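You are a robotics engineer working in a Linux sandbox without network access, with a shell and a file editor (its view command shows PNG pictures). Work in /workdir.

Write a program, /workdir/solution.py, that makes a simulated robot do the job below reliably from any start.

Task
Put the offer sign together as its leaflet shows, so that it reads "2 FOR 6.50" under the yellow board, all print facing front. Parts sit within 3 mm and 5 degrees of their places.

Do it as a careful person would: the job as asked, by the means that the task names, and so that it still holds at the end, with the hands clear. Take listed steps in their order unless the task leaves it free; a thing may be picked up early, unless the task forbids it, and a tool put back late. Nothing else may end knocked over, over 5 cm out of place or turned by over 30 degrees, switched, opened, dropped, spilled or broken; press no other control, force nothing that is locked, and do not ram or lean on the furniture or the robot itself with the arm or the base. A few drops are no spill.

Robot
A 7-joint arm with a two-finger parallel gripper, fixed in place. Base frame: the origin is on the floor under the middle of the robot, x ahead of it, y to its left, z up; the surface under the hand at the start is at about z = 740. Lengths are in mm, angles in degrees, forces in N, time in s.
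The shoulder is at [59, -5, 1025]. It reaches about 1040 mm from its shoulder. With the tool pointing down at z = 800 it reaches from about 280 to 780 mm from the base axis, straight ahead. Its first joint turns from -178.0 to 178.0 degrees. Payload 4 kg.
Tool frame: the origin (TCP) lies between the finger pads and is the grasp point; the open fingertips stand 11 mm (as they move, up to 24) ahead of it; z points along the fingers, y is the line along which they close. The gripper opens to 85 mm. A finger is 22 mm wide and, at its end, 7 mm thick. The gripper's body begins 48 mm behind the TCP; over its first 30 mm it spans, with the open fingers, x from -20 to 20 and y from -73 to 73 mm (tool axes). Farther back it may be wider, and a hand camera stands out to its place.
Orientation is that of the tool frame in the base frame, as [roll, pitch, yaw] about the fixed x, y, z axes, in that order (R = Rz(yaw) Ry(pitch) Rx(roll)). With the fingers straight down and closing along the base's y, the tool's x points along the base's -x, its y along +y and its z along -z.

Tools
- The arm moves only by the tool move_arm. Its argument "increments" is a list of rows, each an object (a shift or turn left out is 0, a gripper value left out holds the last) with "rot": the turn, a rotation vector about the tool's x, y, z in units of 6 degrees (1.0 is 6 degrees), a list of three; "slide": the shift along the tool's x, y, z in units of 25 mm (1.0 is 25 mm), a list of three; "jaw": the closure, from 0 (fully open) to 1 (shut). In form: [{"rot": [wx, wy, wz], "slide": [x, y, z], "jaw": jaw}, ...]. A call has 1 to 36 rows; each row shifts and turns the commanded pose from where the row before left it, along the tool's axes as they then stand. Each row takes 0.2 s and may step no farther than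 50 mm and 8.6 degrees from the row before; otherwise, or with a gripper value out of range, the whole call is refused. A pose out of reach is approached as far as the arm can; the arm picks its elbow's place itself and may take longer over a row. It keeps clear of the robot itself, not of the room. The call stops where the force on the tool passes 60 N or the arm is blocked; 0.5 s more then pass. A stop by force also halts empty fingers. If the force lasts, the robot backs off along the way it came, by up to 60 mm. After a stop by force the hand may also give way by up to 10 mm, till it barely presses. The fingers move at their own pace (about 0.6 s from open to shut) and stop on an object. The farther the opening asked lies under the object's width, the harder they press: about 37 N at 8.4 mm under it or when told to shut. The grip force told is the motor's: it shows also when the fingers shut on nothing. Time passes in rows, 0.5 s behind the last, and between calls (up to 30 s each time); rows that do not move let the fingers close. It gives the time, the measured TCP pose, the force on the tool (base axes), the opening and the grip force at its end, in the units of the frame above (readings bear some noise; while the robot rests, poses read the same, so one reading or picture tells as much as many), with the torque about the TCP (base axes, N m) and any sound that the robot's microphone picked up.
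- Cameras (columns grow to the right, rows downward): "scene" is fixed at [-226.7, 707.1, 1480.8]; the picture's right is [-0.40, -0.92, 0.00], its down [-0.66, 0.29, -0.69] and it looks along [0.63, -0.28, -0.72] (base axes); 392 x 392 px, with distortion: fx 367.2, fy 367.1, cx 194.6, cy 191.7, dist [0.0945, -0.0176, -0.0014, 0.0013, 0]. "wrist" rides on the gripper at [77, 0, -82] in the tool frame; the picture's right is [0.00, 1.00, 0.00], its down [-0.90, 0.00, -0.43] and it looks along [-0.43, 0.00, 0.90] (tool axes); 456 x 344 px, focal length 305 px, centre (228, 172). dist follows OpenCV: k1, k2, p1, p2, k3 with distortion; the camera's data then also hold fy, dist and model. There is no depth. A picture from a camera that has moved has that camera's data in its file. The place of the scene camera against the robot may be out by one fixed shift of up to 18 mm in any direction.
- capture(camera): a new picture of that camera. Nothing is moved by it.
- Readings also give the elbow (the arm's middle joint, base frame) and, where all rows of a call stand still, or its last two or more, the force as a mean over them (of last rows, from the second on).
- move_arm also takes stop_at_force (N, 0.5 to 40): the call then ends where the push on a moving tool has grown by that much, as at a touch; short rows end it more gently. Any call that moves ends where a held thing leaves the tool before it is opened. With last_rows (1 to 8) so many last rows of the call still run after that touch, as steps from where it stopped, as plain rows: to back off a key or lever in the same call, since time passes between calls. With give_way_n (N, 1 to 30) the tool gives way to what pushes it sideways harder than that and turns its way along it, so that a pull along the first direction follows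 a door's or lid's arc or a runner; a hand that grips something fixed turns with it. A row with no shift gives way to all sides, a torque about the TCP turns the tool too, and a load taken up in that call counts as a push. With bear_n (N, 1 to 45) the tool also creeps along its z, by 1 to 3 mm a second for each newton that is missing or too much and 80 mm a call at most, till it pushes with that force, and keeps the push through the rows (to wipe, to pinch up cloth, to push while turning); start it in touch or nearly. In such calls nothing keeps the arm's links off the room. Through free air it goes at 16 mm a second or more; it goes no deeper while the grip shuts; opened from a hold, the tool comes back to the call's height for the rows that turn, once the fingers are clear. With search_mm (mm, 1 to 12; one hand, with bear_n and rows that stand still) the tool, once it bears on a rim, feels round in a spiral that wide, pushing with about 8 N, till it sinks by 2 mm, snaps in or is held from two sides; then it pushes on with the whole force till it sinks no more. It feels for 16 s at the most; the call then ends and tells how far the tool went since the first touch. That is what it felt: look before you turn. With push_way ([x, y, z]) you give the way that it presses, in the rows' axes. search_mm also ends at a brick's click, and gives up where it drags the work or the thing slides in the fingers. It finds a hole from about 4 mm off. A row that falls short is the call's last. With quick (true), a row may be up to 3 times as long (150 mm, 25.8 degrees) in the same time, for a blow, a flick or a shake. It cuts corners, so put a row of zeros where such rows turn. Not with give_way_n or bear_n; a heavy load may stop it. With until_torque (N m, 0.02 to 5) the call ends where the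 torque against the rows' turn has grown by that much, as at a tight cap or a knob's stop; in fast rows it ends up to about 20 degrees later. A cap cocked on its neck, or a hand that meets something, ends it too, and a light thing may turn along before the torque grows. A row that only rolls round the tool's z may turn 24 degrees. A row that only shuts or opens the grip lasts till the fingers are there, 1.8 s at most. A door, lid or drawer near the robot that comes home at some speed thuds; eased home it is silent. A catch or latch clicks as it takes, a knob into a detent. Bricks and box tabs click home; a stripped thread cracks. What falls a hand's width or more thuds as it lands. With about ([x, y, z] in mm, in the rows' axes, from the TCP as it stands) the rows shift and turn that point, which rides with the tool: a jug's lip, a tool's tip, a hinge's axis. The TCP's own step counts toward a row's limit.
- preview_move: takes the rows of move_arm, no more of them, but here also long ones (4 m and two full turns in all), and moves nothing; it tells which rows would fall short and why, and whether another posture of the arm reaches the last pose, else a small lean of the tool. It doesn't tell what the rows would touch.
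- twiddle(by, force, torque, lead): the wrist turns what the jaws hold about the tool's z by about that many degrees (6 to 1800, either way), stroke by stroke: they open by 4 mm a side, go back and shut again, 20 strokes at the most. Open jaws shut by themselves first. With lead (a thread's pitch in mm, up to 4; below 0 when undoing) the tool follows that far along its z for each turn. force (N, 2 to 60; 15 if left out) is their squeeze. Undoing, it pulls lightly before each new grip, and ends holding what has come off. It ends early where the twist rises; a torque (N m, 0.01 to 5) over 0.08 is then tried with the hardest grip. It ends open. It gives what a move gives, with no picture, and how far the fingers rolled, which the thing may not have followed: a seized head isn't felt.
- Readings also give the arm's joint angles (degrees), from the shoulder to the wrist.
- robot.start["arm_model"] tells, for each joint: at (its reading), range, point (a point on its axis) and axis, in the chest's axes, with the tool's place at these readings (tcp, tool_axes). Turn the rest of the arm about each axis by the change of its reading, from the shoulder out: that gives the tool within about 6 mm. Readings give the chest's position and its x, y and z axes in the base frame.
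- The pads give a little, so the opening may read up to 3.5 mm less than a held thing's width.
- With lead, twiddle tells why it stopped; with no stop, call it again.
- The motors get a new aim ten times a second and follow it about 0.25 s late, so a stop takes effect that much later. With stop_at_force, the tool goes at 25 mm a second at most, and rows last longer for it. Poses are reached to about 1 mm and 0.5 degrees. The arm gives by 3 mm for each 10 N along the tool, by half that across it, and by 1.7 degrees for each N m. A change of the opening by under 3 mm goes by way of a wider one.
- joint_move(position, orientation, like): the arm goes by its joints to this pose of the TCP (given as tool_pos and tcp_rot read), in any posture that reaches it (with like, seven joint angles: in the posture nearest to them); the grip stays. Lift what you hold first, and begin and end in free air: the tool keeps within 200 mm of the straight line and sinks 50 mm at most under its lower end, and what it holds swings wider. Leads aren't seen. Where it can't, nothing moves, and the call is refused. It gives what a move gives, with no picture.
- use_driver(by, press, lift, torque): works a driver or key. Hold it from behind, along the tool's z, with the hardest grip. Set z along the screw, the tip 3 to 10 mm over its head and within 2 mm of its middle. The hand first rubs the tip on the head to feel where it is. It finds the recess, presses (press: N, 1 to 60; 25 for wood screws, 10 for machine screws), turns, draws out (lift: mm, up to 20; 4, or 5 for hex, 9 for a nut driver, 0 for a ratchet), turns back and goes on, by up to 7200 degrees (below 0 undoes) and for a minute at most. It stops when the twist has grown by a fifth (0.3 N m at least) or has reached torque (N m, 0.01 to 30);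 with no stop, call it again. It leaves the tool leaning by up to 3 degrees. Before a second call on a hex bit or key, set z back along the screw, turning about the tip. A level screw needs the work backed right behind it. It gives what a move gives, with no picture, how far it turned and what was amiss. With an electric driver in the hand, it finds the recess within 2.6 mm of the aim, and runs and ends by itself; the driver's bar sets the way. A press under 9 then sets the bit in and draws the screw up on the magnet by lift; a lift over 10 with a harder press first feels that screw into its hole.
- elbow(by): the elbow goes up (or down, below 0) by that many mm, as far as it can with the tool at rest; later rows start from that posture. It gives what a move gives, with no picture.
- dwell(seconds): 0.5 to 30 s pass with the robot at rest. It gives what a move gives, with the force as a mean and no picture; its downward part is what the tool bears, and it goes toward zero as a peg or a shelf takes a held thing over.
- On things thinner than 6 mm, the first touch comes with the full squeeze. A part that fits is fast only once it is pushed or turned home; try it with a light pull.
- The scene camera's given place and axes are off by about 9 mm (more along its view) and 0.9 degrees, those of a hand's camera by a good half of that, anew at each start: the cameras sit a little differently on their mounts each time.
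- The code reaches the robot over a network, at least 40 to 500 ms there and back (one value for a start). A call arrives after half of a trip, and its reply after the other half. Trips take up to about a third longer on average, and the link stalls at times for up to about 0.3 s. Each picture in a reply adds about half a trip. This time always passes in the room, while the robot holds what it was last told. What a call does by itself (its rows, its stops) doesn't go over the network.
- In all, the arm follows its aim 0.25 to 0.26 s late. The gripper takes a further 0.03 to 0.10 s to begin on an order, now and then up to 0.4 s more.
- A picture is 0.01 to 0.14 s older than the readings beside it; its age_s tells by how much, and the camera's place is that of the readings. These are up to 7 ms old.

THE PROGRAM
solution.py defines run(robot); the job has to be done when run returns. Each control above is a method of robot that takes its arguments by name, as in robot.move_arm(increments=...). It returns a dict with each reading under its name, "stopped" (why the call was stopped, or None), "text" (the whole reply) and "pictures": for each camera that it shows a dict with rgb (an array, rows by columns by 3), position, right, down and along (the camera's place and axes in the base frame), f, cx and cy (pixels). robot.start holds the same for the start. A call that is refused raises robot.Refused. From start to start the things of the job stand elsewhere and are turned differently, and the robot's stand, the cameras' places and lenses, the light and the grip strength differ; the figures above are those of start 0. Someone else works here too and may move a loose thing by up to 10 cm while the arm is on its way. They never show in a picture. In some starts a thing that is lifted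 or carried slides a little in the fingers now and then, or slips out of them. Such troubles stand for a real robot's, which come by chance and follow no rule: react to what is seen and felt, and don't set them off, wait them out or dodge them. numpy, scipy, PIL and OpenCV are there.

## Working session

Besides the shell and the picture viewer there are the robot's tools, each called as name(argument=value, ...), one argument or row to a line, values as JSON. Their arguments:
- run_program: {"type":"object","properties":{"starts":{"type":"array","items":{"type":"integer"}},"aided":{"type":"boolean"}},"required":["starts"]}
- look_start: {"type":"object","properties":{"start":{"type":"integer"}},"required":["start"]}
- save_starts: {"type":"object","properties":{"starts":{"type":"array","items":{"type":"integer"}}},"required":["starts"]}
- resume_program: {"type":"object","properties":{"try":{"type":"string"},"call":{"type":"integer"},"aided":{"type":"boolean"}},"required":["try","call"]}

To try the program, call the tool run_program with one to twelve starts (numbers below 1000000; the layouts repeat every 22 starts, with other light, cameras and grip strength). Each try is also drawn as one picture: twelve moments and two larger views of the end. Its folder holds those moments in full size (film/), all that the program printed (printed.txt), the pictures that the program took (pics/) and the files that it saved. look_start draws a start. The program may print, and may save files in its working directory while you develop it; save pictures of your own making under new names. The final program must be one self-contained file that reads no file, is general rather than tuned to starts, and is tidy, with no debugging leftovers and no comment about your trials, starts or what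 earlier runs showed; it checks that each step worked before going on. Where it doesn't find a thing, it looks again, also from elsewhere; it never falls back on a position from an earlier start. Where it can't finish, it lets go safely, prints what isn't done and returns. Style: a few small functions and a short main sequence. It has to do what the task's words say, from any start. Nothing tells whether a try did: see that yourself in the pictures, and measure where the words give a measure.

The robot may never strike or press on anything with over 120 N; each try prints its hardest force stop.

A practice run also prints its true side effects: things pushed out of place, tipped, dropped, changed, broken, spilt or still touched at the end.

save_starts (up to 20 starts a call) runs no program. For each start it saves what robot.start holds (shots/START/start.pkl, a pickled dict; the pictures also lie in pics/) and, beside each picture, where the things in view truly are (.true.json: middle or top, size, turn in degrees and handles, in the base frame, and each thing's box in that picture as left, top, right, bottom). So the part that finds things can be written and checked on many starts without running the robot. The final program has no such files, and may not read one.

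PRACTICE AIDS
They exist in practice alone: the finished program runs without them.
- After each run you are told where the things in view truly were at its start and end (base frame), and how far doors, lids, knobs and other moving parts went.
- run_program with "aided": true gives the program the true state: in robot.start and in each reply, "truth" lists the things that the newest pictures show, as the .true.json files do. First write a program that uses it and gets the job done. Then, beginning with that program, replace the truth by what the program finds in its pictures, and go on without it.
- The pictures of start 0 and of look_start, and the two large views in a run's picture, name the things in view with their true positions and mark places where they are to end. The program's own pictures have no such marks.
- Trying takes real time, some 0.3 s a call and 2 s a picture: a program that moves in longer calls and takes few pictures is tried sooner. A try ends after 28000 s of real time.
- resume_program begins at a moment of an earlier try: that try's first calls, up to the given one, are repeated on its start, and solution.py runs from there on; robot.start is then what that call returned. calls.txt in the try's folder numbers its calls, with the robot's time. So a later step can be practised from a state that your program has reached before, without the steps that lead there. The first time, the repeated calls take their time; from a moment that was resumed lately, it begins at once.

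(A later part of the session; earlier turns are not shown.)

```bash
cd /workdir; cat src/6_job.py
```

```text
# ---------------------------------------------------------------- finding the next part

def inspect(bench, thing):
    """Measure a standing block or end piece from close by, and read its print."""
    sides = bearing(-thing.T[:, 1]) + np.array([-20, 20, -45, 45])
    view = bench.look_at(thing.centre, sides, (35, 25, 17, 0, -20), 220)
    seen = explain(view, BLOCKS if thing.shape in BLOCKS else [END], view.project(thing.centre), bench.around(thing))
    if seen.score < SURE and thing.score > CERTAIN and not bench.fresh:
        raise Trouble(f"a {thing.shape.name} is not where it was")
    seen = read_block(view, seen) if thing.shape in BLOCKS and seen.score > CERTAIN else seen
    bench.update(thing, seen)
    return seen


def locate_block(bench, step):
    unread = [t for t in bench.all(*BLOCKS) if t.text in (None, step.name)]
    for block in sorted(unread, key=lambda t: (not t.text, t.shape is not step.shape, bearing(t.centre))):
        for _ in range(2):
            block = block if block.text else inspect(bench, block)
        if block.text == step.name:
            return block


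def locate_end(bench, step):
    for end in bench.all(END):
        end = inspect(bench, end)
        if end.score > CERTAIN:
            return end


def track_post(view, post, span, others):
    """Measure a standing post, and which way its groove faces."""
    return best(track(view, post.turned(spin(yaw)), span, others, post.T @ up(15)) for yaw in range(0, 360, 90))


def locate_post(bench, step):
    rack = bench.the(RACK)
    side = bearing(rack.centre - bench.arm.shoulder)
    view = bench.look_at(rack.centre + (0, 0, 50), side + np.array([150, -150]), away=250)
    rack = bench.measure(view, rack, flat(5, 3))
    posts = [track_post(view, post.moved(rack.T), (0.6, 0.6, 0, 2, 2, 4), [rack]) for post in POSTS_IN_RACK]
    bench.things = bench.around(*bench.all(POST)) + [post for post in posts if post.score > SURE]
    return next(iter(bench.all(POST)), None)


def locate_board(bench, step):
    full = bench.the(FULL_STAND)
    view = bench.look_at(full.centre, [bench.near_side(full)], away=330)
    full = bench.measure(view, full, flat(5, 2))
    stand = Thing(STAND, full.T)
    board = track(view, BOARD_IN_STAND.moved(full.T), (5, 0.5, 0, 2, 0, 0.3), [stand], full.T @ up(14))
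    board = read_board(view, board, spin(180))
    bench.update(full, stand, board)
    return board


def locate_in_joint(bench, step):
    """The part, if two pictures show it in or just above its place."""
    sign, views = bench.the(bench.sign), []
    part = Thing(step.shape, sign.T @ step.place)
    for side, slant in (bearing(sign.T[:, 0]), 15), (bench.near_side(sign), 35):
        sides = side + np.array([0, 25, -25, 180])
        views.append(bench.look_at(part.centre, sides, (slant, slant - 10), 190 + step.shape.size.max() / 2))
        sign = bench.measure(views[-1], sign, flat(8, 2), part.T)
    part = Thing(step.shape, sign.T @ step.place)
    part = (track_post if step.shape is POST else track)(views[-1], part, (6, 0.4, 8, 0.5, 1, 1.5), bench.things)
    part = fit(part, views, pose(part.centre), (1, 1, 1, 1, 1, 1), bench.things)
    if part.score > SURE:
        bench.things.append(part)
        return part


def read_fallen(bench, views, part):
    """Tell a fallen part's front from its back. A board that topples keeps its ends where they were."""
    views = sorted(views, key=lambda view: abs(facing(view, part)))
    if part.shape is BOARD:
        swapped = bench.left and part.T[:, 0] @ bench.left.T[:, 0] < 0
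        return read_board(views[-1], part.turned(spin(180)) if swapped else part, DOWN)
    for view in views if part.shape in BLOCKS else ():
        part = read_block(view, part)
    return part


def locate_fallen(bench, step):
    """The part, wherever and however it lies."""
    def masks(views):
        return {view: colour_mask(view, shape, patterned) for view in views}

    shape, sign = step.shape, bench.the(bench.sign)
    doubtful = [t for t in bench.all(*DOVETAILED) if t.shape.name == shape.name and not t.text]
    others = bench.around(sign, *doubtful) + [t.moved(sign.T) for t in [Thing(PLATE, pose()), *bench.seated]]
    patterned = [t for t in others if t.shape not in (PLATE, RACK, STAND) or t.shape.colours[0] in shape.colours]
    for spot in patches(masks(bench.views), shape, (bench.left or sign).centre)[:3]:
        side = bearing(spot - bench.arm.shoulder)
        views = [bench.look_at(spot, [side + turn], (35, 25, 12, 0), 190 + 0.7 * shape.size.max())
                 for turn in (-135, -45, 45, 135)]
        part = read_fallen(bench, views, explain_fallen(masks(views), shape, spot, others))
        right = part.text == step.name if part.text or shape in BLOCKS and part.upright else True
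        if right and part.score > SURE:
            bench.things = bench.around(*[t for t in doubtful if distance(t.points, part.solids).min() < 5]) + [part]
            return part


def locate(bench, step):
    ways = [step.locate, locate_fallen]
    if bench.left:
        ways = [locate_in_joint] + (ways if step.shape in DOVETAILED else ways[::-1])
    for way in ways:
        part = way(bench, step)
        if part:
            return part
    raise Trouble(f'the part "{step.name}" is not to be found')


# ---------------------------------------------------------------- handling

Grasp = namedtuple("Grasp", "T width opening")
BACK = up(-55)
SIDES = [spin(180), pose(), spin(90), spin(270), pose(turn=(90, 0, 0)), pose(turn=(-90, 0, 0))]


def steep(T):
    return T[2, 2] < -0.45


def grasps(part):
    """Tool poses in the part's axes, the one from its top with the camera over its tongue first."""
    shape = part.shape
    floor = part.solids[..., 2].min() + min(2, shape.size.min() / 8)
    levels = [shape.size[2] - 24] + [shape.centre[2]] * (shape is POST)
    for slack, level, lean, side in product((18, 9), levels, sorted([*range(-165, 181, 15), -9, 9], key=abs), SIDES):
        across = abs(side[:3, 1]) > 0.5
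        width = min(shape.size[across][0], OPEN)
        tips = pose(np.where(across, shape.centre, (0, 0, level))) @ side @ DOWN @ pose(turn=(0, lean, 0)) @ up(6)
        if width < OPEN and steep(part.T @ tips):
            lowest = apply(part.T @ tips, box(-11.5, 11.5, -width / 2, width / 2, 0, 0))[:, 2].min()
            short = min(lowest - floor, 0) / (part.T @ tips)[2, 2]
            T = tips @ up(-short - fingertip(width))
            if short < 12 and distance(apply(inv(T), shape.points), hand_shape(round(width)).solids[4:]).min() > 0:
                yield Grasp(T, width, min(width + slack, OPEN))


def allowed(bench, part, goal, grasp, lift=40):
    """Whether the hand can come to this grasp with the part at the goal, and lift it from there."""
    T, ignore = goal @ grasp.T, [part] + bench.held
    way = [T, T @ up(-25), T @ BACK, up(lift) @ T]
    return (steep(T) and all(map(bench.arm.reaches, way)) and bench.clearance(T, grasp.width, ignore) > -1
            and all(bench.clearance(T, grasp.opening, ignore) > 1.5 for T in way))


def free_spots(bench, part):
    """Bare places within easy reach, amid the things seen on the table and so away from its edge."""
    def margin(spot):
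        return cv2.pointPolygonTest(area, tuple(spot[:2]), True)

    area = cv2.convexHull(np.float32(np.vstack(bench.area)))
    solids = np.vstack([thing.solids for thing in bench.things if thing is not part])
    patch = np.mgrid[-4:5, -4:5, :1].reshape(3, -1).T
    patch = patch[norm(patch, axis=1) < 4.2] * (part.shape.size.max() / 8 + 2)
    spots = [apply(bench.ahead @ spin(turn), (radius, 0, 0))
             for turn, radius in product(range(-45, 46, 3), range(380, 681, 20))]
    for spot in sorted(spots, key=lambda spot: norm(spot - part.centre) - 2 * min(margin(spot), 60)):
        bare, seen = np.sum([[sample(mask, view.project(spot + patch)[None]).sum()
                              for mask in (view.masks["table"], view.free)] for view in bench.views], 0)
        if margin(spot) > 10 and bare > 0.8 * seen and distance(spot + patch + (0, 0, 8), solids).min() > 15:
            yield spot


def rests(bench, part):
    """Poses on the table: standing ready to be set in, or else lying ready to be stood up."""
    shape, spots = part.shape, list(free_spots(bench, part))[:40]
    yaws = sorted(range(0, 360, 20), key=lambda yaw: abs(wrap(yaw - bearing(part.T[:, 0]))))
    for spot, yaw in product(spots if shape in DOVETAILED else (), yaws):
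        goal = on_table(shape, spot, spin(yaw))
        if all(allowed(bench, part, goal.T @ spin(turn), next(grasps(goal))) for turn in (-15, 0, 15)):
            yield goal.T
    for spot, turn in product(spots, [turn for turn in SQUARE_TURNS if abs(turn[1, 2]) > 0.5]):
        yield on_table(shape, spot, spin(bearing(spot - bench.arm.shoulder)) @ turn).T


def plan(bench, step, part, choice):
    """One of these grasps and what to do with it: set the part in, or else put it down for a better grasp."""
    for yaw, grasp in product({POST: (0, 90, -90, 180), BOARD: (0, 180)}.get(part.shape, [0]), choice):
        place = step.place @ spin(yaw)
        sees_joint = part.shape not in DOVETAILED or grasp.T[0, 0] + grasp.T[2, 2] < -1.99
        if sees_joint and allowed(bench, part, bench.the(bench.sign).T @ place, grasp, step.depth + HOVER):
            return grasp, partial(insert, bench, step._replace(place=place))
    for goal in rests(bench, part) if choice else ():
        for grasp in sorted(choice, key=lambda g: max((goal @ g.T)[2, 2], (part.T @ g.T)[2, 2]).round(2)):
            if allowed(bench, part, goal, grasp):
                return grasp, partial(set_down, bench, goal)
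    raise Trouble(f"the {part.shape.name} cannot be handled where it is")


def pick(bench, part, grasp):
    arm = bench.arm
    arm.grip(grasp.opening)
    bench.travel(part.T @ grasp.T @ BACK)
    span = (0, 3, 0, 0, 0, 0.3) if part.shape is BOARD else flat(3, 3)
    part = bench.measure(bench.snap(), part, span, pose(part.centre) @ spin(bearing(part.T[:, 0])))
    arm.go(part.T @ grasp.T, stop_at_force=4)
    arm.grip(0)
    if abs(arm.opening - grasp.width) > 2.5:
        raise Trouble(f"the fingers missed the {part.shape.name}")
    off = inv(arm.tool) @ part.T @ grasp.T
    bench.update(part)
    bench.held = [replace(part, T=pose(off[:3, 3] * (1, 0, 1), turn_of(off) * (0, 1, 0)) @ inv(grasp.T))]
    bench.grasp, bench.fresh = grasp, False
    arm.go(up(40) @ arm.aim, stop_at_force=15)


def look_in_hand(bench):
    """Take a picture, and measure from it how the part now sits in the fingers."""
    if not bench.holding():
        raise Trouble("the part has slipped out of the fingers")
    view, tool, part = bench.snap(), bench.arm.tool, bench.held[0]
    if part.shape is not BOARD:
        bench.held = [track(view, part.moved(tool), (10, 0.3, 16, 0.2, 6, 0.2), frame=tool).moved(inv(tool))]
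    return view


def release(bench):
    bench.left = bench.held.pop().moved(bench.arm.tool)
    bench.arm.grip(bench.grasp.opening)
    bench.arm.go(bench.arm.aim @ BACK, step=10)


def set_down(bench, goal):
    """Put the held part on the table. Returns it if it lies; standing, it is found like any other."""
    bench.travel(up(35) @ goal @ bench.grasp.T)
    look_in_hand(bench)
    bench.arm.move(up(-4) @ goal @ inv(bench.held[0].T), step=2, stop_at_force=3)
    if (bench.arm.tool @ bench.held[0].T - goal)[2, 3] > 8:
        raise Trouble("something is in the way on the table")
    release(bench)
    part = replace(bench.left, T=goal)
    bench.things.append(part)
    bench.left = None if part.upright else part
    return bench.left


# ---------------------------------------------------------------- assembly

Step = namedtuple("Step", "name shape locate place mates depth")
HOVER = 20


def leaflet_steps():
    """place is on the foot, mates are the parts that take this one, depth is how far it slides in."""
    x = -102.9
    for index, name in enumerate(("2", "FOR", "6.", "5", "0", "end piece")):
        shape = SHAPE_OF.get(name, END)
        half = shape.solids[..., 0].max()
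        yield Step(name, shape, locate_end if shape is END else locate_block, pose((x + 0.3 + half, 0, 12)), [index], 50)
        x += 0.3 + 2 * half
    yield Step("left post", POST, locate_post, pose((-118.9, 0, 32)), [0], 30)
    yield Step("right post", POST, locate_post, pose((118.9, 0, 32), (0, 0, 180)), [6], 30)
    yield Step("board", BOARD, locate_board, up(74), [7, 8], 63)


def sight_joint(bench, step):
    """With the part over its joint: its seat, and how far the joint's mouth lies off that."""
    aside = pose((70, 50, 0)) if step.shape is BOARD else pose()
    over = up(step.depth + HOVER) @ bench.the(bench.sign).T @ step.place @ inv(bench.held[0].T)
    bench.travel(bench.arm.raised(min(over @ aside, over @ DOWN @ aside @ DOWN, key=lambda T: norm(bench.arm.wrist(T))), 0))
    view, sign = look_in_hand(bench), bench.the(bench.sign)
    sign = bench.measure(view, sign, flat(4, 1.5), sign.T @ step.place)
    parts, shifts = [part.moved(sign.T) for part in bench.seated], []
    for mate in [parts[index] for index in step.mates]:
        others = bench.around(sign) + [part for part in parts if part is not mate] + [Thing(PLATE, sign.T)]
        shifts.append(fit(mate, [view], sign.T, flat(0.5, 0), others).centre - mate.centre)
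    return sign.T @ step.place, pose(np.mean(shifts, axis=0))


def enter(bench, step):
    """Dab the held part on its joint, in a widening spiral, till it goes in. Returns its seat."""
    arm = bench.arm
    play, spread = (0.5, 0.35) if step.shape in DOVETAILED else (0, 0.8)
    for count in range(14):
        seat, shift = sight_joint(bench, step)
        offset = apply(spin(137.5 * count), (spread * np.sqrt(count), 0, step.depth)) + (play, 0, 0)
        mouth = shift @ seat @ pose(offset) @ inv(bench.held[0].T)
        arm.go(up(HOVER - 2) @ mouth, step=10)
        if all(arm.move(up(z) @ mouth, step=pace, stop_at_force=4) for z, pace in ((4, 3), (-12, 1.2))):
            if (arm.tool - mouth)[:, 3] @ seat[:, 0] < 1.7 or step.shape not in DOVETAILED:
                return seat
        arm.go(up(HOVER) @ mouth, step=4)
    raise Trouble(f"the {step.shape.name} does not enter its joint")


def insert(bench, step):
    """Slide the held part home and let go. Returns the part as it is then seen."""
    arm, seat = bench.arm, enter(bench, step)
    for snug in (0, 1.5) if step.shape in DOVETAILED else (0, 0):
        home = seat @ pose((-snug, 0, 0)) @ inv(bench.held[0].T)
        arm.move(up(9) @ home, step=4, stop_at_force=10)
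        arm.move(up(-6) @ home, step=1.2, stop_at_force=8)
        if (arm.tool - home)[2, 3] < 3:
            break
    release(bench)
    return locate_in_joint(bench, step)


def in_place(bench, step, part):
    place = Thing(step.shape, bench.the(bench.sign).T @ step.place)
    return norm(part.centre - place.centre) < 3 and norm(turn_of(inv(place.T) @ part.T)) < 5


def set_in(bench, step):
    """Handle the step's part till it is seen in its place; from then on it belongs to the sign."""
    part = plan(bench, step, bench.held[0].moved(bench.arm.tool), [bench.grasp])[1]() if bench.held else None
    for _ in range(6):
        part = part or locate(bench, step)
        if in_place(bench, step, part):
            break
        grasp, put = plan(bench, step, part, [g for g in grasps(part) if allowed(bench, part, part.T, g)])
        pick(bench, part, grasp)
        part = put()
    else:
        raise Trouble(f"the {step.shape.name} does not stay in its place")
    sign = bench.the(bench.sign)
    bench.seated.append(Thing(step.shape, step.place))
    bench.sign, bench.grasp, bench.left = joined(PLATE, *bench.seated), None, None
    bench.things = bench.around(sign, part) + [Thing(bench.sign, sign.T)]


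def back_off(bench):
    if not bench.holding():
        bench.arm.grip(bench.arm.opening + 10)
    bench.arm.move(bench.arm.raised(bench.arm.aim, max(bench.arm.aim[2, 3], TABLE + 150)), stop_at_force=15)


def persist(bench, action, *arguments):
    """Do the action; where it goes wrong, look at the table again, from other places, and retry."""
    for attempt in range(6):
        try:
            if attempt or not bench.things:
                back_off(bench)
                bench.survey(2 * attempt * (-1) ** attempt)
            return action(bench, *arguments)
        except (Trouble, bench.robot.Refused) as trouble:
            last = trouble
    raise Trouble(last)


def run(robot):
    bench = Bench(robot)
    persist(bench, Bench.calibrate)
    for step in leaflet_steps():
        persist(bench, set_in, step)
    bench.travel(bench.overview(0, 27))
```

```bash
cd /workdir; cat dev/dbg.py; cat dev/brief.sh; cat dev/show.py; cat dev/ed.py; ls; ls -t runs 2>/dev/null | head
```

```text
# ================================================================ development only
import pickle as _pk, time as _tm
np.set_printoptions(precision=2, suppress=True, linewidth=200)
_LOG = open('log.txt', 'w') if __name__ != 'solution' else None
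def _p(*a): print(*a, file=_LOG, flush=True)
_S = dict(n=0, bench=None, log=[])
def _nm(t): return (t.text or t.shape.name + ('%d' % (t.shape.size[0] - 5) if t.shape.name == 'block' else ''))
def _d(T): return '%s %s' % (T[:3, 3].round(1), turn_of(T).round(1))
def _pack(t): return (t.shape.name, t.shape.colours, t.shape.solids, t.shape.step, t.T.copy(), t.score, t.text)
def _wrap(owner, name, after=None, before=None):
    f = owner[name] if isinstance(owner, dict) else getattr(owner, name)
    def g(*a, **k):
        if before: before(*a, **k)
        r = f(*a, **k)
        if after: after(r, *a, **k)
        return r
    if isinstance(owner, dict): owner[name] = g
    else: setattr(owner, name, g)
def _snap(self):
    r = self.robot.capture(camera="wrist"); _S['n'] += 1
    d = {**self.arm.reply, **r, 'mount': self.mount, 'things': [_pack(t) for t in self.things], 'held': [_pack(t.moved(self.arm.tool)) for t in self.held], 'ahead': self.ahead}
    _pk.dump(d, open('v%03d.pkl' % _S['n'], 'wb'))
    v = View(r["pictures"]["wrist"], self.arm.opening, self.mount); v.n = _S['n']
    _p('  [pic %d call %d t=%.0f]' % (_S['n'], _S.get('calls', 0), self.arm.reply['clock']), 'q', np.array(self.arm.reply['joint angles']).round())
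    return v
Bench.snap = _snap
def _moved(r, self, *goals, **k):
    e = inv(goals[-1]) @ self.tool
    if not r or k.get('stop_at_force') or norm(e[:3, 3]) > 4:
        _p('  move', r, k, 'err', _d(e), 'F', self.reply['ft_force'], 'Tq', self.reply['ft_torque'], 'w', self.reply['gripper_width'], (self.reply['stopped'] or '').replace('the force on the tool changed by as much as was asked','touch').split('; the comm')[0], 'call', _S.get('calls'))
_wrap(Arm, 'move', _moved)
_wrap(Bench, 'survey', lambda r, s, *a, **k: _p('SURVEY', '; '.join('%s %s %.0f %.2f' % (_nm(t), t.centre.round()[:2], bearing(t.T[:, 0]), t.score) for t in s.things)))
_wrap(globals(), 'fit_mount', lambda r, v, *a, **k: _p('MOUNT', _d(v[0].mount), 'score %.2f' % r.score, 'foot', _d(r.T)))
def _fitlog(tag):
    def f(r, view, thing, *a, **k):
        if _S.get('quiet'): return
        v = view[0] if isinstance(view, list) else view
        _S['log'].append((v.n, tag, _pack(r)))
        _p('   ', tag, _nm(r), '%.2f' % r.score, _d(inv(thing.T) @ r.T) if isinstance(thing, Thing) and tag in ('track', 'mate') else _d(r.T))
    return f
for _n in ('track', 'explain', 'read_block', 'read_board'): _wrap(globals(), _n, _fitlog(_n))
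for _n in ('find', 'fit_mount'): _wrap(globals(), _n, lambda *a, **k: _S.update(quiet=False), lambda *a, **k: _S.update(quiet=True))
_wrap(globals(), 'set_in', lambda r, b, s: (_p('DONE', s.name), _S.update(done=_S['calls'])), lambda b, s: (_S.update(step=s), _p('STEP', s.name, 'call', _S['calls'])))
_wrap(Bench, 'calibrate', lambda r, b: _p('MOUNT2', _d(b.mount)))
_wrap(globals(), 'plan', lambda r, b, s, t, c: _p('  PLAN', _nm(t), _d(t.T), len(c), 'grasps ->', r[1].func.__qualname__, _d(r[1].args[1]) if isinstance(r[1].args[1], np.ndarray) else 'joint %.0f' % bearing(r[1].args[1].place[:, 0])))
def _picked(r, b, t, g):
    _p('  PICKED', _nm(t), 'grasp', _d(g.T), 'w', b.arm.opening, b.arm.reply['grasp_force'])
    if _S['step'].name in _DROPS: _DROPS.remove(_S['step'].name); _S['drop'] = True
_wrap(globals(), 'pick', _picked)
_wrap(globals(), 'sight_joint', lambda r, b, s: _p('    shift', r[0][:3, :3].T @ r[1][:3, 3]))
_wrap(globals(), 'release', before=lambda b: _p('  SEAT', _d(inv(b.the(b.sign).T @ _S['step'].place) @ b.arm.tool @ b.held[0].T)) if b.all(b.sign) else 0)
_wrap(globals(), 'locate_in_joint', lambda r, b, s: _p('  CHECK', s.name, '%.2f %s' % (r.score, _d(pose(-s.shape.centre) @ inv(b.the(b.sign).T @ s.place) @ r.T @ pose(s.shape.centre))) if r else 'absent'))
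_wrap(globals(), 'patches', lambda r, m, s, n: _p('  PATCHES near', n.round(), r[:5].round().tolist()))
def _fallen(r, m, s, spot, o):
    _p('  FALLEN', _nm(r), '%.2f' % r.score, 'pics', [v.n for v in m], r.centre, 'up', r.T[2, :3])
    _S['log'] += [(v.n, 'fallen', _pack(r)) for v in m]
    _pk.dump(([v.n for v in m], _pack(r), spot, [_pack(t) for t in o]), open('fallen%03d.pkl' % _S['n'], 'wb'))
_wrap(globals(), 'explain_fallen', _fallen)
_DROPS = []
_ti = Trouble.__init__
def _tinit(s, *a): _ti(s, *a); _p('TROUBLE', *a, 'call', _S['calls'])
Trouble.__init__ = _tinit
_KEYS = ('stopped text clock tool_pos tcp_rot ft_force ft_torque gripper_width grasp_force elbow pictures truth').split() + ['joint angles', 'mean force', 'chest position', 'chest axes']
class _Robot:
    def __init__(s, r): s._r = r
    def __getattr__(s, n):
        a = getattr(s._r, n)
        if n in ('start', 'Refused'): return a
        def f(**k):
            _S['calls'] = _S.get('calls', 0) + 1
            if _S['calls'] - _S.get('done', 0) > 280: raise RuntimeError('too many calls')
            if _S.get('drop') and n == 'move_arm' and len(k['increments']) > 6:
                rows = k['increments']; rng = np.random.default_rng(int(abs(rows[3]['slide'][0] + rows[-4]['slide'][2]) * 1e9))
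                m = rng.integers(1, len(rows) - 2); rows[m]['jaw'] = max(0, 1 - (_S['w'] + 6) / 85); _S['drop'] = False
                a(increments=rows[:m + 3]); r = a(increments=[{}, {'jaw': 1}, {}]); _S['calls'] += 1
                r['stopped'] = 'INJECTED the held thing left the tool'
            else: r = a(**k)
            _S['w'] = r.get('gripper_width', _S.get('w'))
            if n in ('elbow', 'joint_move'): _p('  ' + n, np.array(r['joint angles']).round(), r['stopped'] or '')
            extra = {x: r[x] for x in r if x not in _KEYS and not x.startswith(('joints allow', 'stops so', 'taken', 'stopped in', 'out of reach'))}
            if extra: _p('  EXTRA', n, _S['calls'], extra)
            return r
        return f
_run = run
def run(robot):
    t = _tm.process_time()
    try: _run(_Robot(robot))
    except Exception as e:
        import traceback; _p(traceback.format_exc()); print('EXC', repr(e))
    finally:
        _pk.dump(_S['log'], open('fits.pkl', 'wb'))
        _p('END cpu %.0f pics %d calls %d' % (_tm.process_time() - t, _S['n'], _S['calls']))
#!/bin/bash
# brief.sh START [n]
f=$(ls -d /workdir/runs/*start$1 | tail -1)/log.txt
echo "== $f"; grep -E 'TROUBLE|DONE|CHECK|PLAN|PATCH|FALLEN|EXTRA|END|MOUNT2|Error' $f | sed -E 's/ +/ /g; s/\.0([],])/\1/g; s/the arm stopped on its way/stop/; s/; the commanded pose is now the measured one//' | cut -c1-150 | head -${2:-60}
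# usage: show.py scale cols run:pic[,pic..] ...   (scale>2 crops about last fit; pic with 'r' = raw)
exec(open('/workdir/dev/lib.py').read())
sc=float(sys.argv[1]); L=[]
for a in sys.argv[3:]:
    R,ks=a.split(':'); R=sorted(glob.glob('/workdir/runs/*'+(R if '_' in R else 'start'+R)))[-1]
    F=pickle.load(open(R+'/fits.pkl','rb'))
    for k in ks.split(','):
        n=int(k.strip('rt')); v=load(R+'/v%03d.pkl'%n); T=[unpack(p) for m,tag,p in F if m==n and not tag.startswith('read')]
        if 't' in k: T=things(v)+things(v,'held')
        im=draw(v,[] if 'r' in k else T,sc,text=sc<=2)
        if sc>2: im=crop(im,v.project(min(T,key=lambda t:t.shape.size.max()).centre),sc,440,440)
        cv2.putText(im,R.split('start')[-1]+':%d'%n,(3,14),0,.5,(255,255,0)); L.append(im)
sheet(L,int(sys.argv[2]))
import glob
def sub(a,b,n=1):
    hits=[f for f in sorted(glob.glob('/workdir/src/[0-9]_*.py'))+['/workdir/dev/dbg.py'] if a in open(f).read()]
    assert len(hits)==1,(hits,a[:80]); s=open(hits[0]).read(); assert n==0 or s.count(a)==n,(s.count(a),a[:80]); open(hits[0],'w').write(s.replace(a,b))
def span(a,z,b):
    hits=[f for f in sorted(glob.glob('/workdir/src/[0-9]_*.py')) if a in open(f).read()]
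    assert len(hits)==1,(hits,a); s=open(hits[0]).read(); i=s.index(a); j=s.index(z,i+1) if z else len(s); open(hits[0],'w').write(s[:i]+b+s[j:])
bak
build.sh
dev
pics
runs
shots
solution.py
src
start0
017_start0
016_start0
015_start182
015_start193
015_start184
015_start181
014_start180
014_start177
014_start179
014_start176
```

run_program(
  starts=[200,201,203,205],
)

```text
start 200: the program ran to its end; ended at 1160 s after 446 calls; force stops 0; side effects: none; picture: runs/018_start200/film.png
truly, at the start (base frame, mm): sign foot middle [249.0, 487.0, 771.0], turned 119.0 degrees; figure two block middle [386.0, 269.0, 765.0], turned 19.0 degrees; word block middle [134.0, 645.0, 765.0], turned 171.0 degrees; figure six block middle [578.0, 360.0, 765.0], turned 79.0 degrees; figure five block middle [78.0, 585.0, 765.0], turned 94.0 degrees; figure zero block middle [-15.0, 565.0, 765.0], turned 130.0 degrees; end piece middle [153.0, 720.0, 765.0], turned -10.0 degrees; grooved post middle [478.0, 454.0, 798.0], turned -150.0 degrees; grooved post middle [504.0, 409.0, 798.0], turned -150.0 degrees; offer board middle [348.0, 610.0, 785.0], turned -39.0 degrees; figure eight block middle [122.0, 465.0, 765.0], turned -50.0 degrees
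truly, at the end (base frame, mm): sign foot middle [249.0, 487.0, 771.0], turned 119.0 degrees; figure two block middle [292.0, 410.0, 777.0], turned 119.0 degrees; word block middle [383.0, 461.0, 751.0], turned 56.0 degrees; figure six block middle [578.0, 360.0, 765.0], turned 79.0 degrees; figure five block middle [78.0, 585.0, 765.0], turned 94.0 degrees; figure zero block middle [-15.0, 565.0, 765.0], turned 130.0 degrees; end piece middle [153.0, 720.0, 765.0], turned -10.0 degrees; grooved post middle [478.0, 454.0, 798.0], turned -150.0 degrees; grooved post middle [504.0, 409.0, 798.0], turned -150.0 degrees; offer board middle [348.0, 610.0, 785.0], turned -39.0 degrees; arm sleeve pack middle [-438.0, 764.0, 981.0], turned 39.0 degrees; arm sleeve pack middle [-551.0, 651.0, 981.0], turned 44.0 degrees
truly, parts that move: brown mailer left inner wall turns from 90 (shut) to 0 (open) degrees: 0 at the start, 0 to 0 on the way, 0 at the end
EXC RuntimeError('too many calls')

start 201: the program ran to its end; ended at 870 s after 280 calls; force stops 0; side effects: none; picture: runs/018_start201/film.png
truly, at the start (base frame, mm): sign foot middle [425.0, 430.0, 771.0], turned -47.0 degrees; figure two block middle [192.0, 613.0, 765.0], turned -27.0 degrees; word block middle [275.0, 682.0, 765.0], turned -108.0 degrees; figure six block middle [463.0, 262.0, 765.0], turned -119.0 degrees; figure five block middle [276.0, 552.0, 765.0], turned -135.0 degrees; figure zero block middle [202.0, 534.0, 765.0], turned 67.0 degrees; end piece middle [393.0, 654.0, 765.0], turned -136.0 degrees; grooved post middle [649.0, 400.0, 798.0], turned -133.0 degrees; grooved post middle [687.0, 364.0, 798.0], turned -133.0 degrees; offer board middle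 [491.0, 530.0, 785.0], turned -66.0 degrees; figure three block middle [589.0, 316.0, 765.0], turned -40.0 degrees; post holder middle [668.0, 382.0, 755.0], turned -43.0 degrees; card holder middle [490.0, 530.0, 751.0], turned -66.0 degrees; figure eight block middle [264.0, 465.0, 765.0], turned -50.0 degrees; pen carton middle [665.0, 134.0, 749.0], turned 44.0 degrees; index tab carton middle [778.0, 240.0, 749.0], turned 49.0 degrees
truly, at the end (base frame, mm): sign foot middle [425.0, 430.0, 771.0], turned -47.0 degrees; figure six block middle [463.0, 262.0, 765.0], turned -119.0 degrees; figure five block middle [265.0, 559.0, 765.0], turned -153.0 degrees; end piece middle [393.0, 654.0, 765.0], turned -136.0 degrees; grooved post middle [649.0, 400.0, 798.0], turned -133.0 degrees; grooved post middle [687.0, 364.0, 798.0], turned -133.0 degrees; offer board middle [491.0, 530.0, 785.0], turned -66.0 degrees; figure three block middle [589.0, 316.0, 765.0], turned -40.0 degrees; pen carton middle [665.0, 134.0, 749.0], turned 44.0 degrees; post holder middle [668.0, 382.0, 755.0], turned -43.0 degrees; index tab carton middle [778.0, 240.0, 749.0], turned 49.0 degrees; brown mailer left inner wall middle [760.0, 82.0, 741.0], turned to 0.0 degrees (shut 90.0, open 0.0); card holder middle [490.0, 530.0, 751.0], turned -66.0 degrees; sign leaflet middle [744.0, 618.0, 873.0], turned -44.0 degrees
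truly, parts that move: brown mailer left inner wall turns from 90 (shut) to 0 (open) degrees: 0 at the start, 0 to 0 on the way, 0 at the end; brown mailer left wall top turns from 90 (shut) to 0 (open) degrees: 0 at the start, 0 to 0 on the way, 0 at the end; brown mailer left front ear turns from 90 (shut) to 0 (open) degrees: -0 at the start, -0 to -0 on the way, -0 at the end
EXC RuntimeError('too many calls')

start 203: the program ran to its end; ended at 1901 s after 632 calls; force stops 0; side effects: none; picture: runs/018_start203/film.png
truly, at the start (base frame, mm): sign foot middle [234.0, 532.0, 771.0], turned -29.0 degrees; figure two block middle [402.0, 420.0, 765.0], turned -77.0 degrees; word block middle [518.0, 294.0, 765.0], turned -131.0 degrees; figure six block middle [479.0, 204.0, 765.0], turned 119.0 degrees; figure five block middle [246.0, 355.0, 765.0], turned 58.0 degrees; figure zero block middle [239.0, 727.0, 765.0], turned -150.0 degrees; end piece middle [180.0, 433.0, 765.0], turned -81.0 degrees; grooved post middle [496.0, 458.0, 798.0], turned -117.0 degrees; grooved post middle [543.0, 435.0, 798.0], turned -117.0 degrees; offer board middle [375.0, 572.0, 785.0], turned -41.0 degrees; figure eight block middle [122.0, 465.0, 765.0], turned -50.0 degrees; figure three block middle [447.0, 316.0, 765.0], turned -40.0 degrees; card holder middle [375.0, 572.0, 751.0], turned -41.0 degrees; post holder middle [519.0, 447.0, 755.0], turned -27.0 degrees; pen carton middle [523.0, 134.0, 749.0], turned 44.0 degrees
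truly, at the end (base frame, mm): sign foot middle [234.0, 532.0, 771.0], turned -29.0 degrees; figure two block middle [156.0, 575.0, 777.0], turned -29.0 degrees; word block middle [197.0, 553.0, 777.0], turned -29.0 degrees; figure six block middle [241.0, 528.0, 777.0], turned -29.0 degrees; figure five block middle [276.0, 509.0, 777.0], turned -29.0 degrees; figure zero block middle [306.0, 493.0, 777.0], turned -28.0 degrees; grooved post middle [281.0, 604.0, 747.0], turned -147.0 degrees; offer board middle [376.0, 573.0, 785.0], turned -41.0 degrees; figure eight block middle [122.0, 465.0, 765.0], turned -50.0 degrees; card holder middle [375.0, 572.0, 751.0], turned -41.0 degrees; sign leaflet middle [481.0, 764.0, 873.0], turned -33.0 degrees; figure three block middle [447.0, 316.0, 765.0], turned -40.0 degrees
truly, parts that move: brown mailer left front ear turns from 90 (shut) to 0 (open) degrees: -0 at the start, -0 to -0 on the way, -0 at the end; brown mailer front wall turns from 90 (shut) to 0 (open) degrees: 0 at the start, 0 to 0 on the way, 0 at the end; brown mailer left outer wall turns from 90 (shut) to 0 (open) degrees: -0 at the start, -0 to -0 on the way, -0 at the end; brown mailer left inner wall turns from 90 (shut) to 0 (open) degrees: 0 at the start, 0 to 0 on the way, 0 at the end; brown mailer left back ear turns from 90 (shut) to 0 (open) degrees: 0 at the start, 0 to 0 on the way, 0 at the end; brown mailer left wall top turns from 90 (shut) to 0 (open) degrees: 0 at the start, 0 to 0 on the way, 0 at the end; brown mailer right front ear turns from 90 (shut) to 0 (open) degrees: -0 at the start, -0 to -0 on the way, -0 at the end
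EXC Trouble(Trouble('the post cannot be handled where it is'))

start 205: the program ran to its end; ended at 1156 s after 391 calls; force stops 0; side effects: none; picture: runs/018_start205/film.png
truly, at the start (base frame, mm): sign foot middle [337.0, 470.0, 771.0], turned -45.0 degrees; figure two block middle [343.0, 342.0, 765.0], turned 41.0 degrees; word block middle [79.0, 645.0, 765.0], turned 110.0 degrees; figure six block middle [634.0, 288.0, 765.0], turned 111.0 degrees; figure five block middle [222.0, 476.0, 765.0], turned 136.0 degrees; figure zero block middle [310.0, 701.0, 765.0], turned 85.0 degrees; end piece middle [117.0, 534.0, 765.0], turned -130.0 degrees; grooved post middle [554.0, 503.0, 798.0], turned -143.0 degrees; grooved post middle [585.0, 462.0, 798.0], turned -143.0 degrees; offer board middle [374.0, 553.0, 785.0], turned -44.0 degrees; figure three block middle [483.0, 281.0, 765.0], turned -40.0 degrees; figure eight block middle [158.0, 430.0, 765.0], turned -50.0 degrees; card holder middle [374.0, 552.0, 751.0], turned -44.0 degrees; post holder middle [570.0, 483.0, 755.0], turned -53.0 degrees
truly, at the end (base frame, mm): sign foot middle [337.0, 470.0, 771.0], turned -45.0 degrees; figure two block middle [274.0, 532.0, 777.0], turned -45.0 degrees; word block middle [307.0, 499.0, 777.0], turned -45.0 degrees; figure six block middle [343.0, 464.0, 777.0], turned -45.0 degrees; figure five block middle [222.0, 476.0, 765.0], turned 136.0 degrees; figure zero block middle [310.0, 701.0, 765.0], turned 85.0 degrees; end piece middle [117.0, 534.0, 765.0], turned -130.0 degrees; grooved post middle [554.0, 503.0, 798.0], turned -143.0 degrees; grooved post middle [585.0, 462.0, 798.0], turned -143.0 degrees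; offer board middle [374.0, 553.0, 785.0], turned -44.0 degrees; figure eight block middle [158.0, 430.0, 765.0], turned -50.0 degrees; card holder middle [374.0, 552.0, 751.0], turned -44.0 degrees; figure three block middle [483.0, 281.0, 765.0], turned -40.0 degrees; post holder middle [570.0, 483.0, 755.0], turned -53.0 degrees; sign leaflet middle [658.0, 635.0, 873.0], turned -49.0 degrees; pen carton middle [559.0, 99.0, 749.0], turned 44.0 degrees
truly, parts that move: brown mailer left inner wall turns from 90 (shut) to 0 (open) degrees: 0 at the start, 0 to 0 on the way, 0 at the end; brown mailer left wall top turns from 90 (shut) to 0 (open) degrees: 0 at the start, 0 to 0 on the way, 0 at the end
EXC Trouble(Trouble('the foot is not where it was'))
```

```bash
cd /workdir; for s in 200 201 205; do dev/brief.sh $s 45; done
```

```text
== /workdir/runs/018_start200/log.txt
MOUNT2 [-2.5 3.2 -0.9] [-0.2 0.4 0. ]
 PLAN 2 [388.8 271.1 740. ] [ 0. 0. 18.6] 43 grasps -> insert joint 0
TROUBLE stop (INJECTED the held thing left the tool) call 71
 CHECK 2 absent
 PATCHES near [320. 375. 855.] [[340, 350, 743]]
 FALLEN block34 0.72 pics [46, 47, 48, 49] [340.68 345.4 751.42] up [-0.01 -1. 0. ]
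 PLAN 2 [320.9 360.8 751.4] [-41.9 100.1 -99.6] 16 grasps -> set_down [393.3 426.2 740. ] [ -0. -0. -120.]
 PLAN 2 [393.3 426.2 740. ] [ -0. -0. -120.] 32 grasps -> insert joint 0
 CHECK 2 0.73 [ 0.2 -0. -0.2] [-0.2 0.2 0.2]
DONE 2
 PLAN FOR [131.1 645.2 740. ] [ 0. 0. 170.8] 34 grasps -> insert joint 0
TROUBLE stop (INJECTED the held thing left the tool) call 176
 CHECK FOR absent
 PATCHES near [272. 449. 845.] [[282, 474, 767]]
 FALLEN block58 0.78 pics [73, 74, 75, 76] [283.82 475.89 768.5 ] up [0. 1. 0.01]
 PLAN block58 [262.7 462.2 768.2] [46. 96.1 97.3] 32 grasps -> set_down [322. 524. 751.] [80.5 47.8 47.8]
 PLAN block58 [322. 524. 751.] [80.5 47.8 47.8] 6 grasps -> set_down [322. 524. 751.] [80.5 47.8 47.8]
 PLAN block58 [322. 524. 751.] [80.5 47.8 47.8] 6 grasps -> set_down [322. 524. 751.] [80.5 47.8 47.8]
 PLAN block58 [322. 524. 751.] [80.5 47.8 47.8] 6 grasps -> set_down [322. 524. 751.] [80.5 47.8 47.8]
 PLAN block58 [322. 524. 751.] [80.5 47.8 47.8] 6 grasps -> set_down [322. 524. 751.] [80.5 47.8 47.8]
 PLAN block58 [322. 524. 751.] [80.5 47.8 47.8] 6 grasps -> set_down [322. 524. 751.] [80.5 47.8 47.8]
TROUBLE the block does not stay in its place call 296
 CHECK FOR absent
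 PATCHES near [343. 510. 751.] [[343, 510, 751]]
 FALLEN block58 0.73 pics [109, 110, 111, 112] [342.46 509.25 751.52] up [ 0. -1. -0.01]
 PLAN block58 [321.7 523.4 751.4] [80.2 47.7 48.2] 8 grasps -> set_down [364. 477.9 751. ] [82.3 43.2 43.2]
 PLAN block58 [364. 477.9 751. ] [82.3 43.2 43.2] 18 grasps -> set_down [364. 477.9 751. ] [82.3 43.2 43.2]
 PLAN block58 [364. 477.9 751. ] [82.3 43.2 43.2] 18 grasps -> set_down [364. 477.9 751. ] [82.3 43.2 43.2]
 PLAN block58 [364. 477.9 751. ] [82.3 43.2 43.2] 18 grasps -> set_down [364. 477.9 751. ] [82.3 43.2 43.2]
 PLAN block58 [364. 477.9 751. ] [82.3 43.2 43.2] 18 grasps -> set_down [364. 477.9 751. ] [82.3 43.2 43.2]
 PLAN block58 [364. 477.9 751. ] [82.3 43.2 43.2] 18 grasps -> set_down [364. 477.9 751. ] [82.3 43.2 43.2]
TROUBLE the block does not stay in its place call 423
 if _S['calls'] - _S.get('done', 0) > 280: raise RuntimeError('too many calls')
RuntimeError: too many calls
END cpu 272 pics 133 calls 447
== /workdir/runs/018_start201/log.txt
MOUNT2 [-0.6 -1.1 -3.3] [-0. -0. -0.1]
 PLAN 2 [194. 611.6 740. ] [ 0. 0. -26.7] 40 grasps -> insert joint 0
TROUBLE stop (INJECTED the held thing left the tool) call 74
 CHECK 2 absent
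 PATCHES near [364. 494. 856.] [[254, 514, 751]]
 FALLEN block34 0.62 pics [48, 49, 50, 51] [251.51 514.77 751.38] up [ 0.01 -1. 0. ]
TROUBLE the block cannot be handled where it is call 130
 CHECK 2 absent
 PATCHES near [364. 494. 856.] [[254, 514, 751]]
 FALLEN block34 0.62 pics [69, 70, 71, 72] [251.66 514.76 751.45] up [0.01 1. 0. ]
TROUBLE the block cannot be handled where it is call 186
 CHECK 2 absent
 PATCHES near [364. 494. 856.] [[254, 514, 751]]
 FALLEN block34 0.63 pics [93, 94, 95, 96] [251.54 514.87 751.35] up [0.01 1. 0. ]
TROUBLE the block cannot be handled where it is call 249
 CHECK 2 absent
 if _S['calls'] - _S.get('done', 0) > 280: raise RuntimeError('too many calls')
RuntimeError: too many calls
END cpu 252 pics 107 calls 281
== /workdir/runs/018_start205/log.txt
MOUNT2 [2.2 5.9 0.7] [ 0.2 0.5 -0.6]
 PLAN 2 [344.4 344.4 740. ] [ 0. 0. 40.4] 46 grasps -> set_down [294.2 397.1 740. ] [ 0. 0. 20.]
TROUBLE stop (INJECTED the held thing left the tool) call 73
 CHECK 2 absent
 PATCHES near [295. 398. 802.] [[325, 398, 775]]
 FALLEN block34 0.68 pics [47, 48, 49, 50] [322.54 397.55 766.12] up [-0. -0. 1.]
 PLAN 2 [325.1 398. 741.1] [-0.1 -0. 10.1] 45 grasps -> insert joint 0
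 CHECK 2 0.60 [ 0.1 -0.4 1.2] [-0. 0.3 -0.4]
DONE 2
 PLAN FOR [ 76.7 646.9 740. ] [ 0. 0. 110.1] 46 grasps -> insert joint 0
TROUBLE stop (INJECTED the held thing left the tool) call 167
 PLAN FOR [-250.5 516. 1116. ] [ 13.9 24.2 -57.7] 1 grasps -> insert joint 0
 CHECK FOR 0.54 [ 0.5 -0.4 1. ] [ 1.2 -0.1 -0. ]
DONE FOR
 PLAN 6. [632.1 290.2 740. ] [ 0. 0. 111.1] 42 grasps -> insert joint 0
TROUBLE the foot is not where it was call 244
TROUBLE the foot is not where it was call 274
TROUBLE the foot is not where it was call 305
TROUBLE the foot is not where it was call 333
TROUBLE the foot is not where it was call 362
TROUBLE the foot is not where it was call 391
TROUBLE the foot is not where it was call 391
END cpu 303 pics 129 calls 391
```

```bash
cd /workdir; dev/brief.sh 203 90
```

```text
== /workdir/runs/018_start203/log.txt
MOUNT2 [3.1 4.9 2.7] [ 0.2 -0.4 0.2]
 PLAN 2 [402.2 418.3 740. ] [ 0. 0. -77.] 40 grasps -> insert joint 0
TROUBLE stop (INJECTED the held thing left the tool) call 67
 CHECK 2 absent
 PLAN 2 [402.8 424.5 740. ] [ 0. 0. -81.5] 46 grasps -> insert joint 0
 CHECK 2 0.75 [-0.2 -0.9 0.7] [-0.9 0.1 0.3]
DONE 2
 PLAN FOR [516. 292.7 740. ] [ -0. -0. -131.3] 46 grasps -> insert joint 0
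TROUBLE stop (INJECTED the held thing left the tool) call 133
 CHECK FOR absent
 PLAN FOR [514.7 295.1 740. ] [ -0. -0. -129.8] 46 grasps -> insert joint 0
 CHECK FOR 0.59 [ 0.3 -0.7 0.5] [0.2 0.2 0.5]
DONE FOR
 PLAN 6. [477.4 206.4 740. ] [ 0. 0. 119.2] 42 grasps -> insert joint 0
 CHECK 6. 0.59 [0. 0.1 0.1] [-0.1 0.2 0.8]
DONE 6.
 PLAN 5 [246.1 358.4 740. ] [ 0. 0. 57.6] 42 grasps -> set_down [266.6 390.5 740. ] [ 0. 0. 20.]
TROUBLE stop (INJECTED the held thing left the tool) call 229
 CHECK 5 absent
 PLAN 5 [247.1 360.2 740. ] [ 0. 0. 60.2] 42 grasps -> set_down [263.7 392.2 740. ] [ 0. 0. 100.]
 PLAN 5 [263.7 392.2 740. ] [ 0. 0. 100.] 48 grasps -> insert joint 0
 CHECK 5 0.73 [-0.3 0.5 0.3] [0.6 0.1 0.3]
DONE 5
 PLAN 0 [236.8 725.6 740. ] [ -0. -0. -149.9] 26 grasps -> set_down [203.5 661. 740. ] [ -0. -0. -140.]
 PLAN 0 [203.5 661. 740. ] [ -0. -0. -140.] 34 grasps -> insert joint 0
 CHECK 0 0.76 [-0.8 0.3 0.2] [ 0.4 0. -0.1]
DONE 0
 PLAN end piece [180.5 431.2 740. ] [ 0. 0. -81.1] 30 grasps -> insert joint 0
TROUBLE stop (INJECTED the held thing left the tool) call 346
 CHECK end piece absent
 PATCHES near [295. 467. 855.] [[255, 427, 759], [180, 292, 767], [85, 377, 791], [370, 107, 815], [150, 207, 775]]
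 FALLEN end piece 0.69 pics [112, 113, 114, 115] [253.12 427.54 752.02] up [ 1. -0.01 -0. ]
 PLAN end piece [242.1 450. 754.8] [ 88.1 -55.4 88.1] 20 grasps -> set_down [266.2 387.9 740. ] [ 0. 0. -40.]
 PLAN end piece [267.5 388.8 740. ] [ 0. 0. 139.1] 46 grasps -> insert joint 0
 CHECK end piece 0.71 [-0.1 0.5 -0.6] [-0.7 0.3 0.8]
DONE end piece
 PLAN post [495.6 459.3 746. ] [ -0. 0.4 -117.2] 52 grasps -> insert joint 0
TROUBLE stop (INJECTED the held thing left the tool) call 437
 CHECK left post absent
 PATCHES near [266. 541. 897.] [[286, 591, 759], [256, 641, 751], [181, 296, 815], [561, 181, 751], [-39, 506, 807]]
 FALLEN post 0.60 pics [136, 137, 138, 139] [278.46 608.24 747.33] up [-1. -0.04 0.01]
TROUBLE the post cannot be handled where it is call 476
 CHECK left post absent
 PATCHES near [266. 541. 897.] [[286, 591, 759], [256, 641, 751], [151, 321, 815], [561, 181, 759], [96, 901, 783]]
 FALLEN post 0.72 pics [151, 152, 153, 154] [280.6 604.6 747.53] up [-1. -0.04 0. ]
TROUBLE the post cannot be handled where it is call 515
 CHECK left post absent
 PATCHES near [266. 541. 897.] [[291, 586, 759], [186, 261, 791], [561, 181, 743], [-34, 491, 767], [176, 866, 807]]
 FALLEN post 0.72 pics [166, 167, 168, 169] [280.74 604.75 747.16] up [-1. -0.03 0. ]
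TROUBLE the post cannot be handled where it is call 555
 CHECK left post absent
 PATCHES near [266. 541. 897.] [[291, 586, 751], [256, 641, 751], [121, 296, 799], [561, 181, 759], [66, 901, 783]]
 FALLEN post 0.73 pics [181, 182, 183, 184] [280.76 604.84 747.37] up [-1. -0.06 0. ]
TROUBLE the post cannot be handled where it is call 593
 CHECK left post absent
 PATCHES near [266. 541. 897.] [[291, 586, 751], [206, 256, 791], [561, 181, 751], [-24, 486, 751]]
 FALLEN post 0.72 pics [196, 197, 198, 199] [280.83 604.77 747.54] up [-1. -0.05 0. ]
TROUBLE the post cannot be handled where it is call 632
TROUBLE the post cannot be handled where it is call 632
END cpu 401 pics 199 calls 632
```

```bash
cd /workdir; f=runs/018_start205/log.txt; grep -n "STEP 6" $f | head -1; awk '/STEP 6/{p=1} p' $f | head -60 | cut -c1-260
```

```text
196:STEP 6. call 216
STEP 6. call 216
  elbow [ 53.  41. -21.  84.  13.  62. 149.] 
  [pic 70 call 219 t=636] q [ 36.  62.  33.  43. -28.  77. -12.]
    explain block44 0.78 [632.1 290.2 740. ] [  0.    0.  111.1]
    read_block 6. 0.78 [632.1 290.2 740. ] [  0.    0.  111.1]
  PLAN 6. [632.1 290.2 740. ] [  0.    0.  111.1] 42 grasps -> insert joint 0
  elbow [ 26.  60.   2.  42.   0.  74. -24.] 
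  [pic 71 call 223 t=644] q [ 33.  56.  15.  56. -13.  70. -88.]
    track 6. 0.73 [ 0.1 -0.5  0. ] [0. 0. 0.]
  move True {'stop_at_force': 4} err [ 1.6  1.  -0.8] [ 0.   0.1 -0. ] F [-0.5, -0.4, 0.1] Tq [-0.02, -0.01, 0.01] w 39.7  call 224
  move True {'stop_at_force': 15} err [-1.5 -2.3  0. ] [ 0.  0. -0.] F [-0.7, 0.3, -0.5] Tq [0.02, 0.02, -0.01] w 22.2  call 226
  PICKED 6. grasp [-0.  -0.  43.8] [  0. 180.   0.] w 22.2 27.8
  [pic 72 call 229 t=662] q [ 40.  46. -34.  80.  26.  62.  57.]
    track 6. 0.60 [ 0.2 -0.1 -0.2] [-0.1  0.3  0.1]
    track foot 0.68 [ 0.2 -0.2  0. ] [0.  0.  0.2]
    shift [ 0.28 -0.    0.  ]
  move True {'step': 3, 'stop_at_force': 4} err [-1.8 -0.4 -0.6] [-0.1  0.   0. ] F [-0.4, 0.3, -0.2] Tq [-0.02, 0.01, 0.0] w 22.2  call 231
  move True {'step': 1.2, 'stop_at_force': 4} err [0.  0.7 0.8] [-0.1  0.   0. ] F [-0.9, 0.3, -0.6] Tq [0.0, 0.0, -0.02] w 22.2  call 232
  move True {'step': 4, 'stop_at_force': 10} err [-0.2  0.   0.3] [-0.1 -0.1  0. ] F [1.2, -1.7, 0.1] Tq [0.01, -0.01, 0.0] w 22.2  call 233
  move False {'step': 1.2, 'stop_at_force': 8} err [-0.3  0.2 -6. ] [-0.2  0.2 -0.1] F [0.1, -1.2, 0.5] Tq [-0.02, 0.04, 0.0] w 22.2 stopped in row 14: touch call 234
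  SEAT [0.2 0.4 0. ] [0.2 0.2 0.1]
  elbow [ 49.  44. -17.  81.  14.  57.  66.] 
  [pic 73 call 240 t=691] q [ 81.  44.  34.  77. -17.  67. -93.]
    track foot 0.65 [-0.2 -0.5  0. ] [0. 0. 0.]
  elbow [  69.   41.   10.   76.    0.   65. -106.] 
  [pic 74 call 244 t=704] q [ 28.  53. -60.  86.  45.  72. 130.]
    track foot 0.36 [-0.   0.9  0. ] [ 0.   0.  -0.2]
TROUBLE the foot is not where it was call 244
  move True {'stop_at_force': 15} err [ 0.2  0.6 -0.1] [ 0.2 -0.1  0.2] F [0.4, -0.5, 0.2] Tq [0.0, -0.02, 0.0] w 84.9  call 246
  elbow [ 59.  36.  -1.  86.  -0.  62. 165.] 
  [pic 75 call 249 t=718] q [ 56.  22.  50.  72. -25.  67.  18.]
  elbow [ 51.  20.  42.  72. -20.  66.  14.] 
  [pic 76 call 252 t=723] q [ 60.  20.  36.  72. -13.  85.  11.]
  elbow [41. 18.  7. 71. -3. 84.  3.] 
  [pic 77 call 255 t=728] q [50. 18.  1. 71. -1. 64.  1.]
  [pic 78 call 257 t=731] q [57. 18. -4. 71.  1. 84.  0.]
  [pic 79 call 259 t=734] q [ 66.  18. -10.  71.   4.  64.  -3.]
  move True {} err [ 3.   2.5 -2.3] [-0.2  0.1  0.1] F [-0.4, 0.5, -0.2] Tq [-0.04, 0.03, 0.02] w 84.9  call 260
  [pic 80 call 261 t=737] q [ 74.  19. -15.  70.   5.  84.  -4.]
  [pic 81 call 263 t=740] q [ 83.  19. -20.  72.   8.  64.  -5.]
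  [pic 82 call 265 t=744] q [ 88.  20. -32.  71.  12.  85.  -9.]
  elbow [ 88.  20. -32.  71.  12.  85.  -9.] 
  [pic 83 call 268 t=748] q [ 88.  26. -56.  70.  30.  69. -19.]
SURVEY foot [337. 470.] -44 0.71; stand [374. 553.] 136 0.66; leaflet [659. 626.] -49 0.00; rack [569. 482.] -53 0.66; post [553. 503.] -143 0.00; post [584. 461.] -143 0.00; block44 [156. 429.] -49 0.79; block34 [482. 280.] -40 0.76; block34 [221. 476.] 136 0
STEP 6. call 268
  elbow [ 88.  26. -56.  70.  30.  69. -19.] 
  [pic 84 call 271 t=784] q [  60.   41.   -5.   76.   11.   66. -114.]
    track foot 0.64 [-0.  -0.3  0. ] [ 0.   0.  -0.1]
  [pic 85 call 274 t=795] q [ 25.  60. -73.  86.  55.  80. 123.]
    track foot 0.35 [-0.2  0.5  0. ] [ 0.   0.  -0.2]
TROUBLE the foot is not where it was call 274
  move True {'stop_at_force': 15} err [ 0.8  1.7 -0.7] [-0. -0.  0.] F [0.5, -0.3, -0.1] Tq [0.01, -0.01, -0.01] w 84.9  call 276
  elbow [ 59.  36.  -0.  86.  -1.  62. 166.] 
  [pic 86 call 279 t=809] q [ 62.  23.  51.  72. -26.  68.  19.]
  elbow [ 56.  21.  40.  72. -20.  66.  14.] 
  [pic 87 call 282 t=814] q [ 64.  20.  34.  71. -12.  85.  11.]
  elbow [ 64.  20.  34.  71. -12.  85.  11.] 
  [pic 88 call 285 t=818] q [ 74.  19.  29.  72. -13.  65.  10.]
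  elbow [ 74.  19.  29.  72. -13.  65.  10.] 
  [pic 89 call 288 t=822] q [84. 18. 26. 72. -9. 84.  8.]
```

```bash
cd /workdir; python3 dev/show.py 2 2 205:74r,74,73r,73
```

```text
(no output)
```

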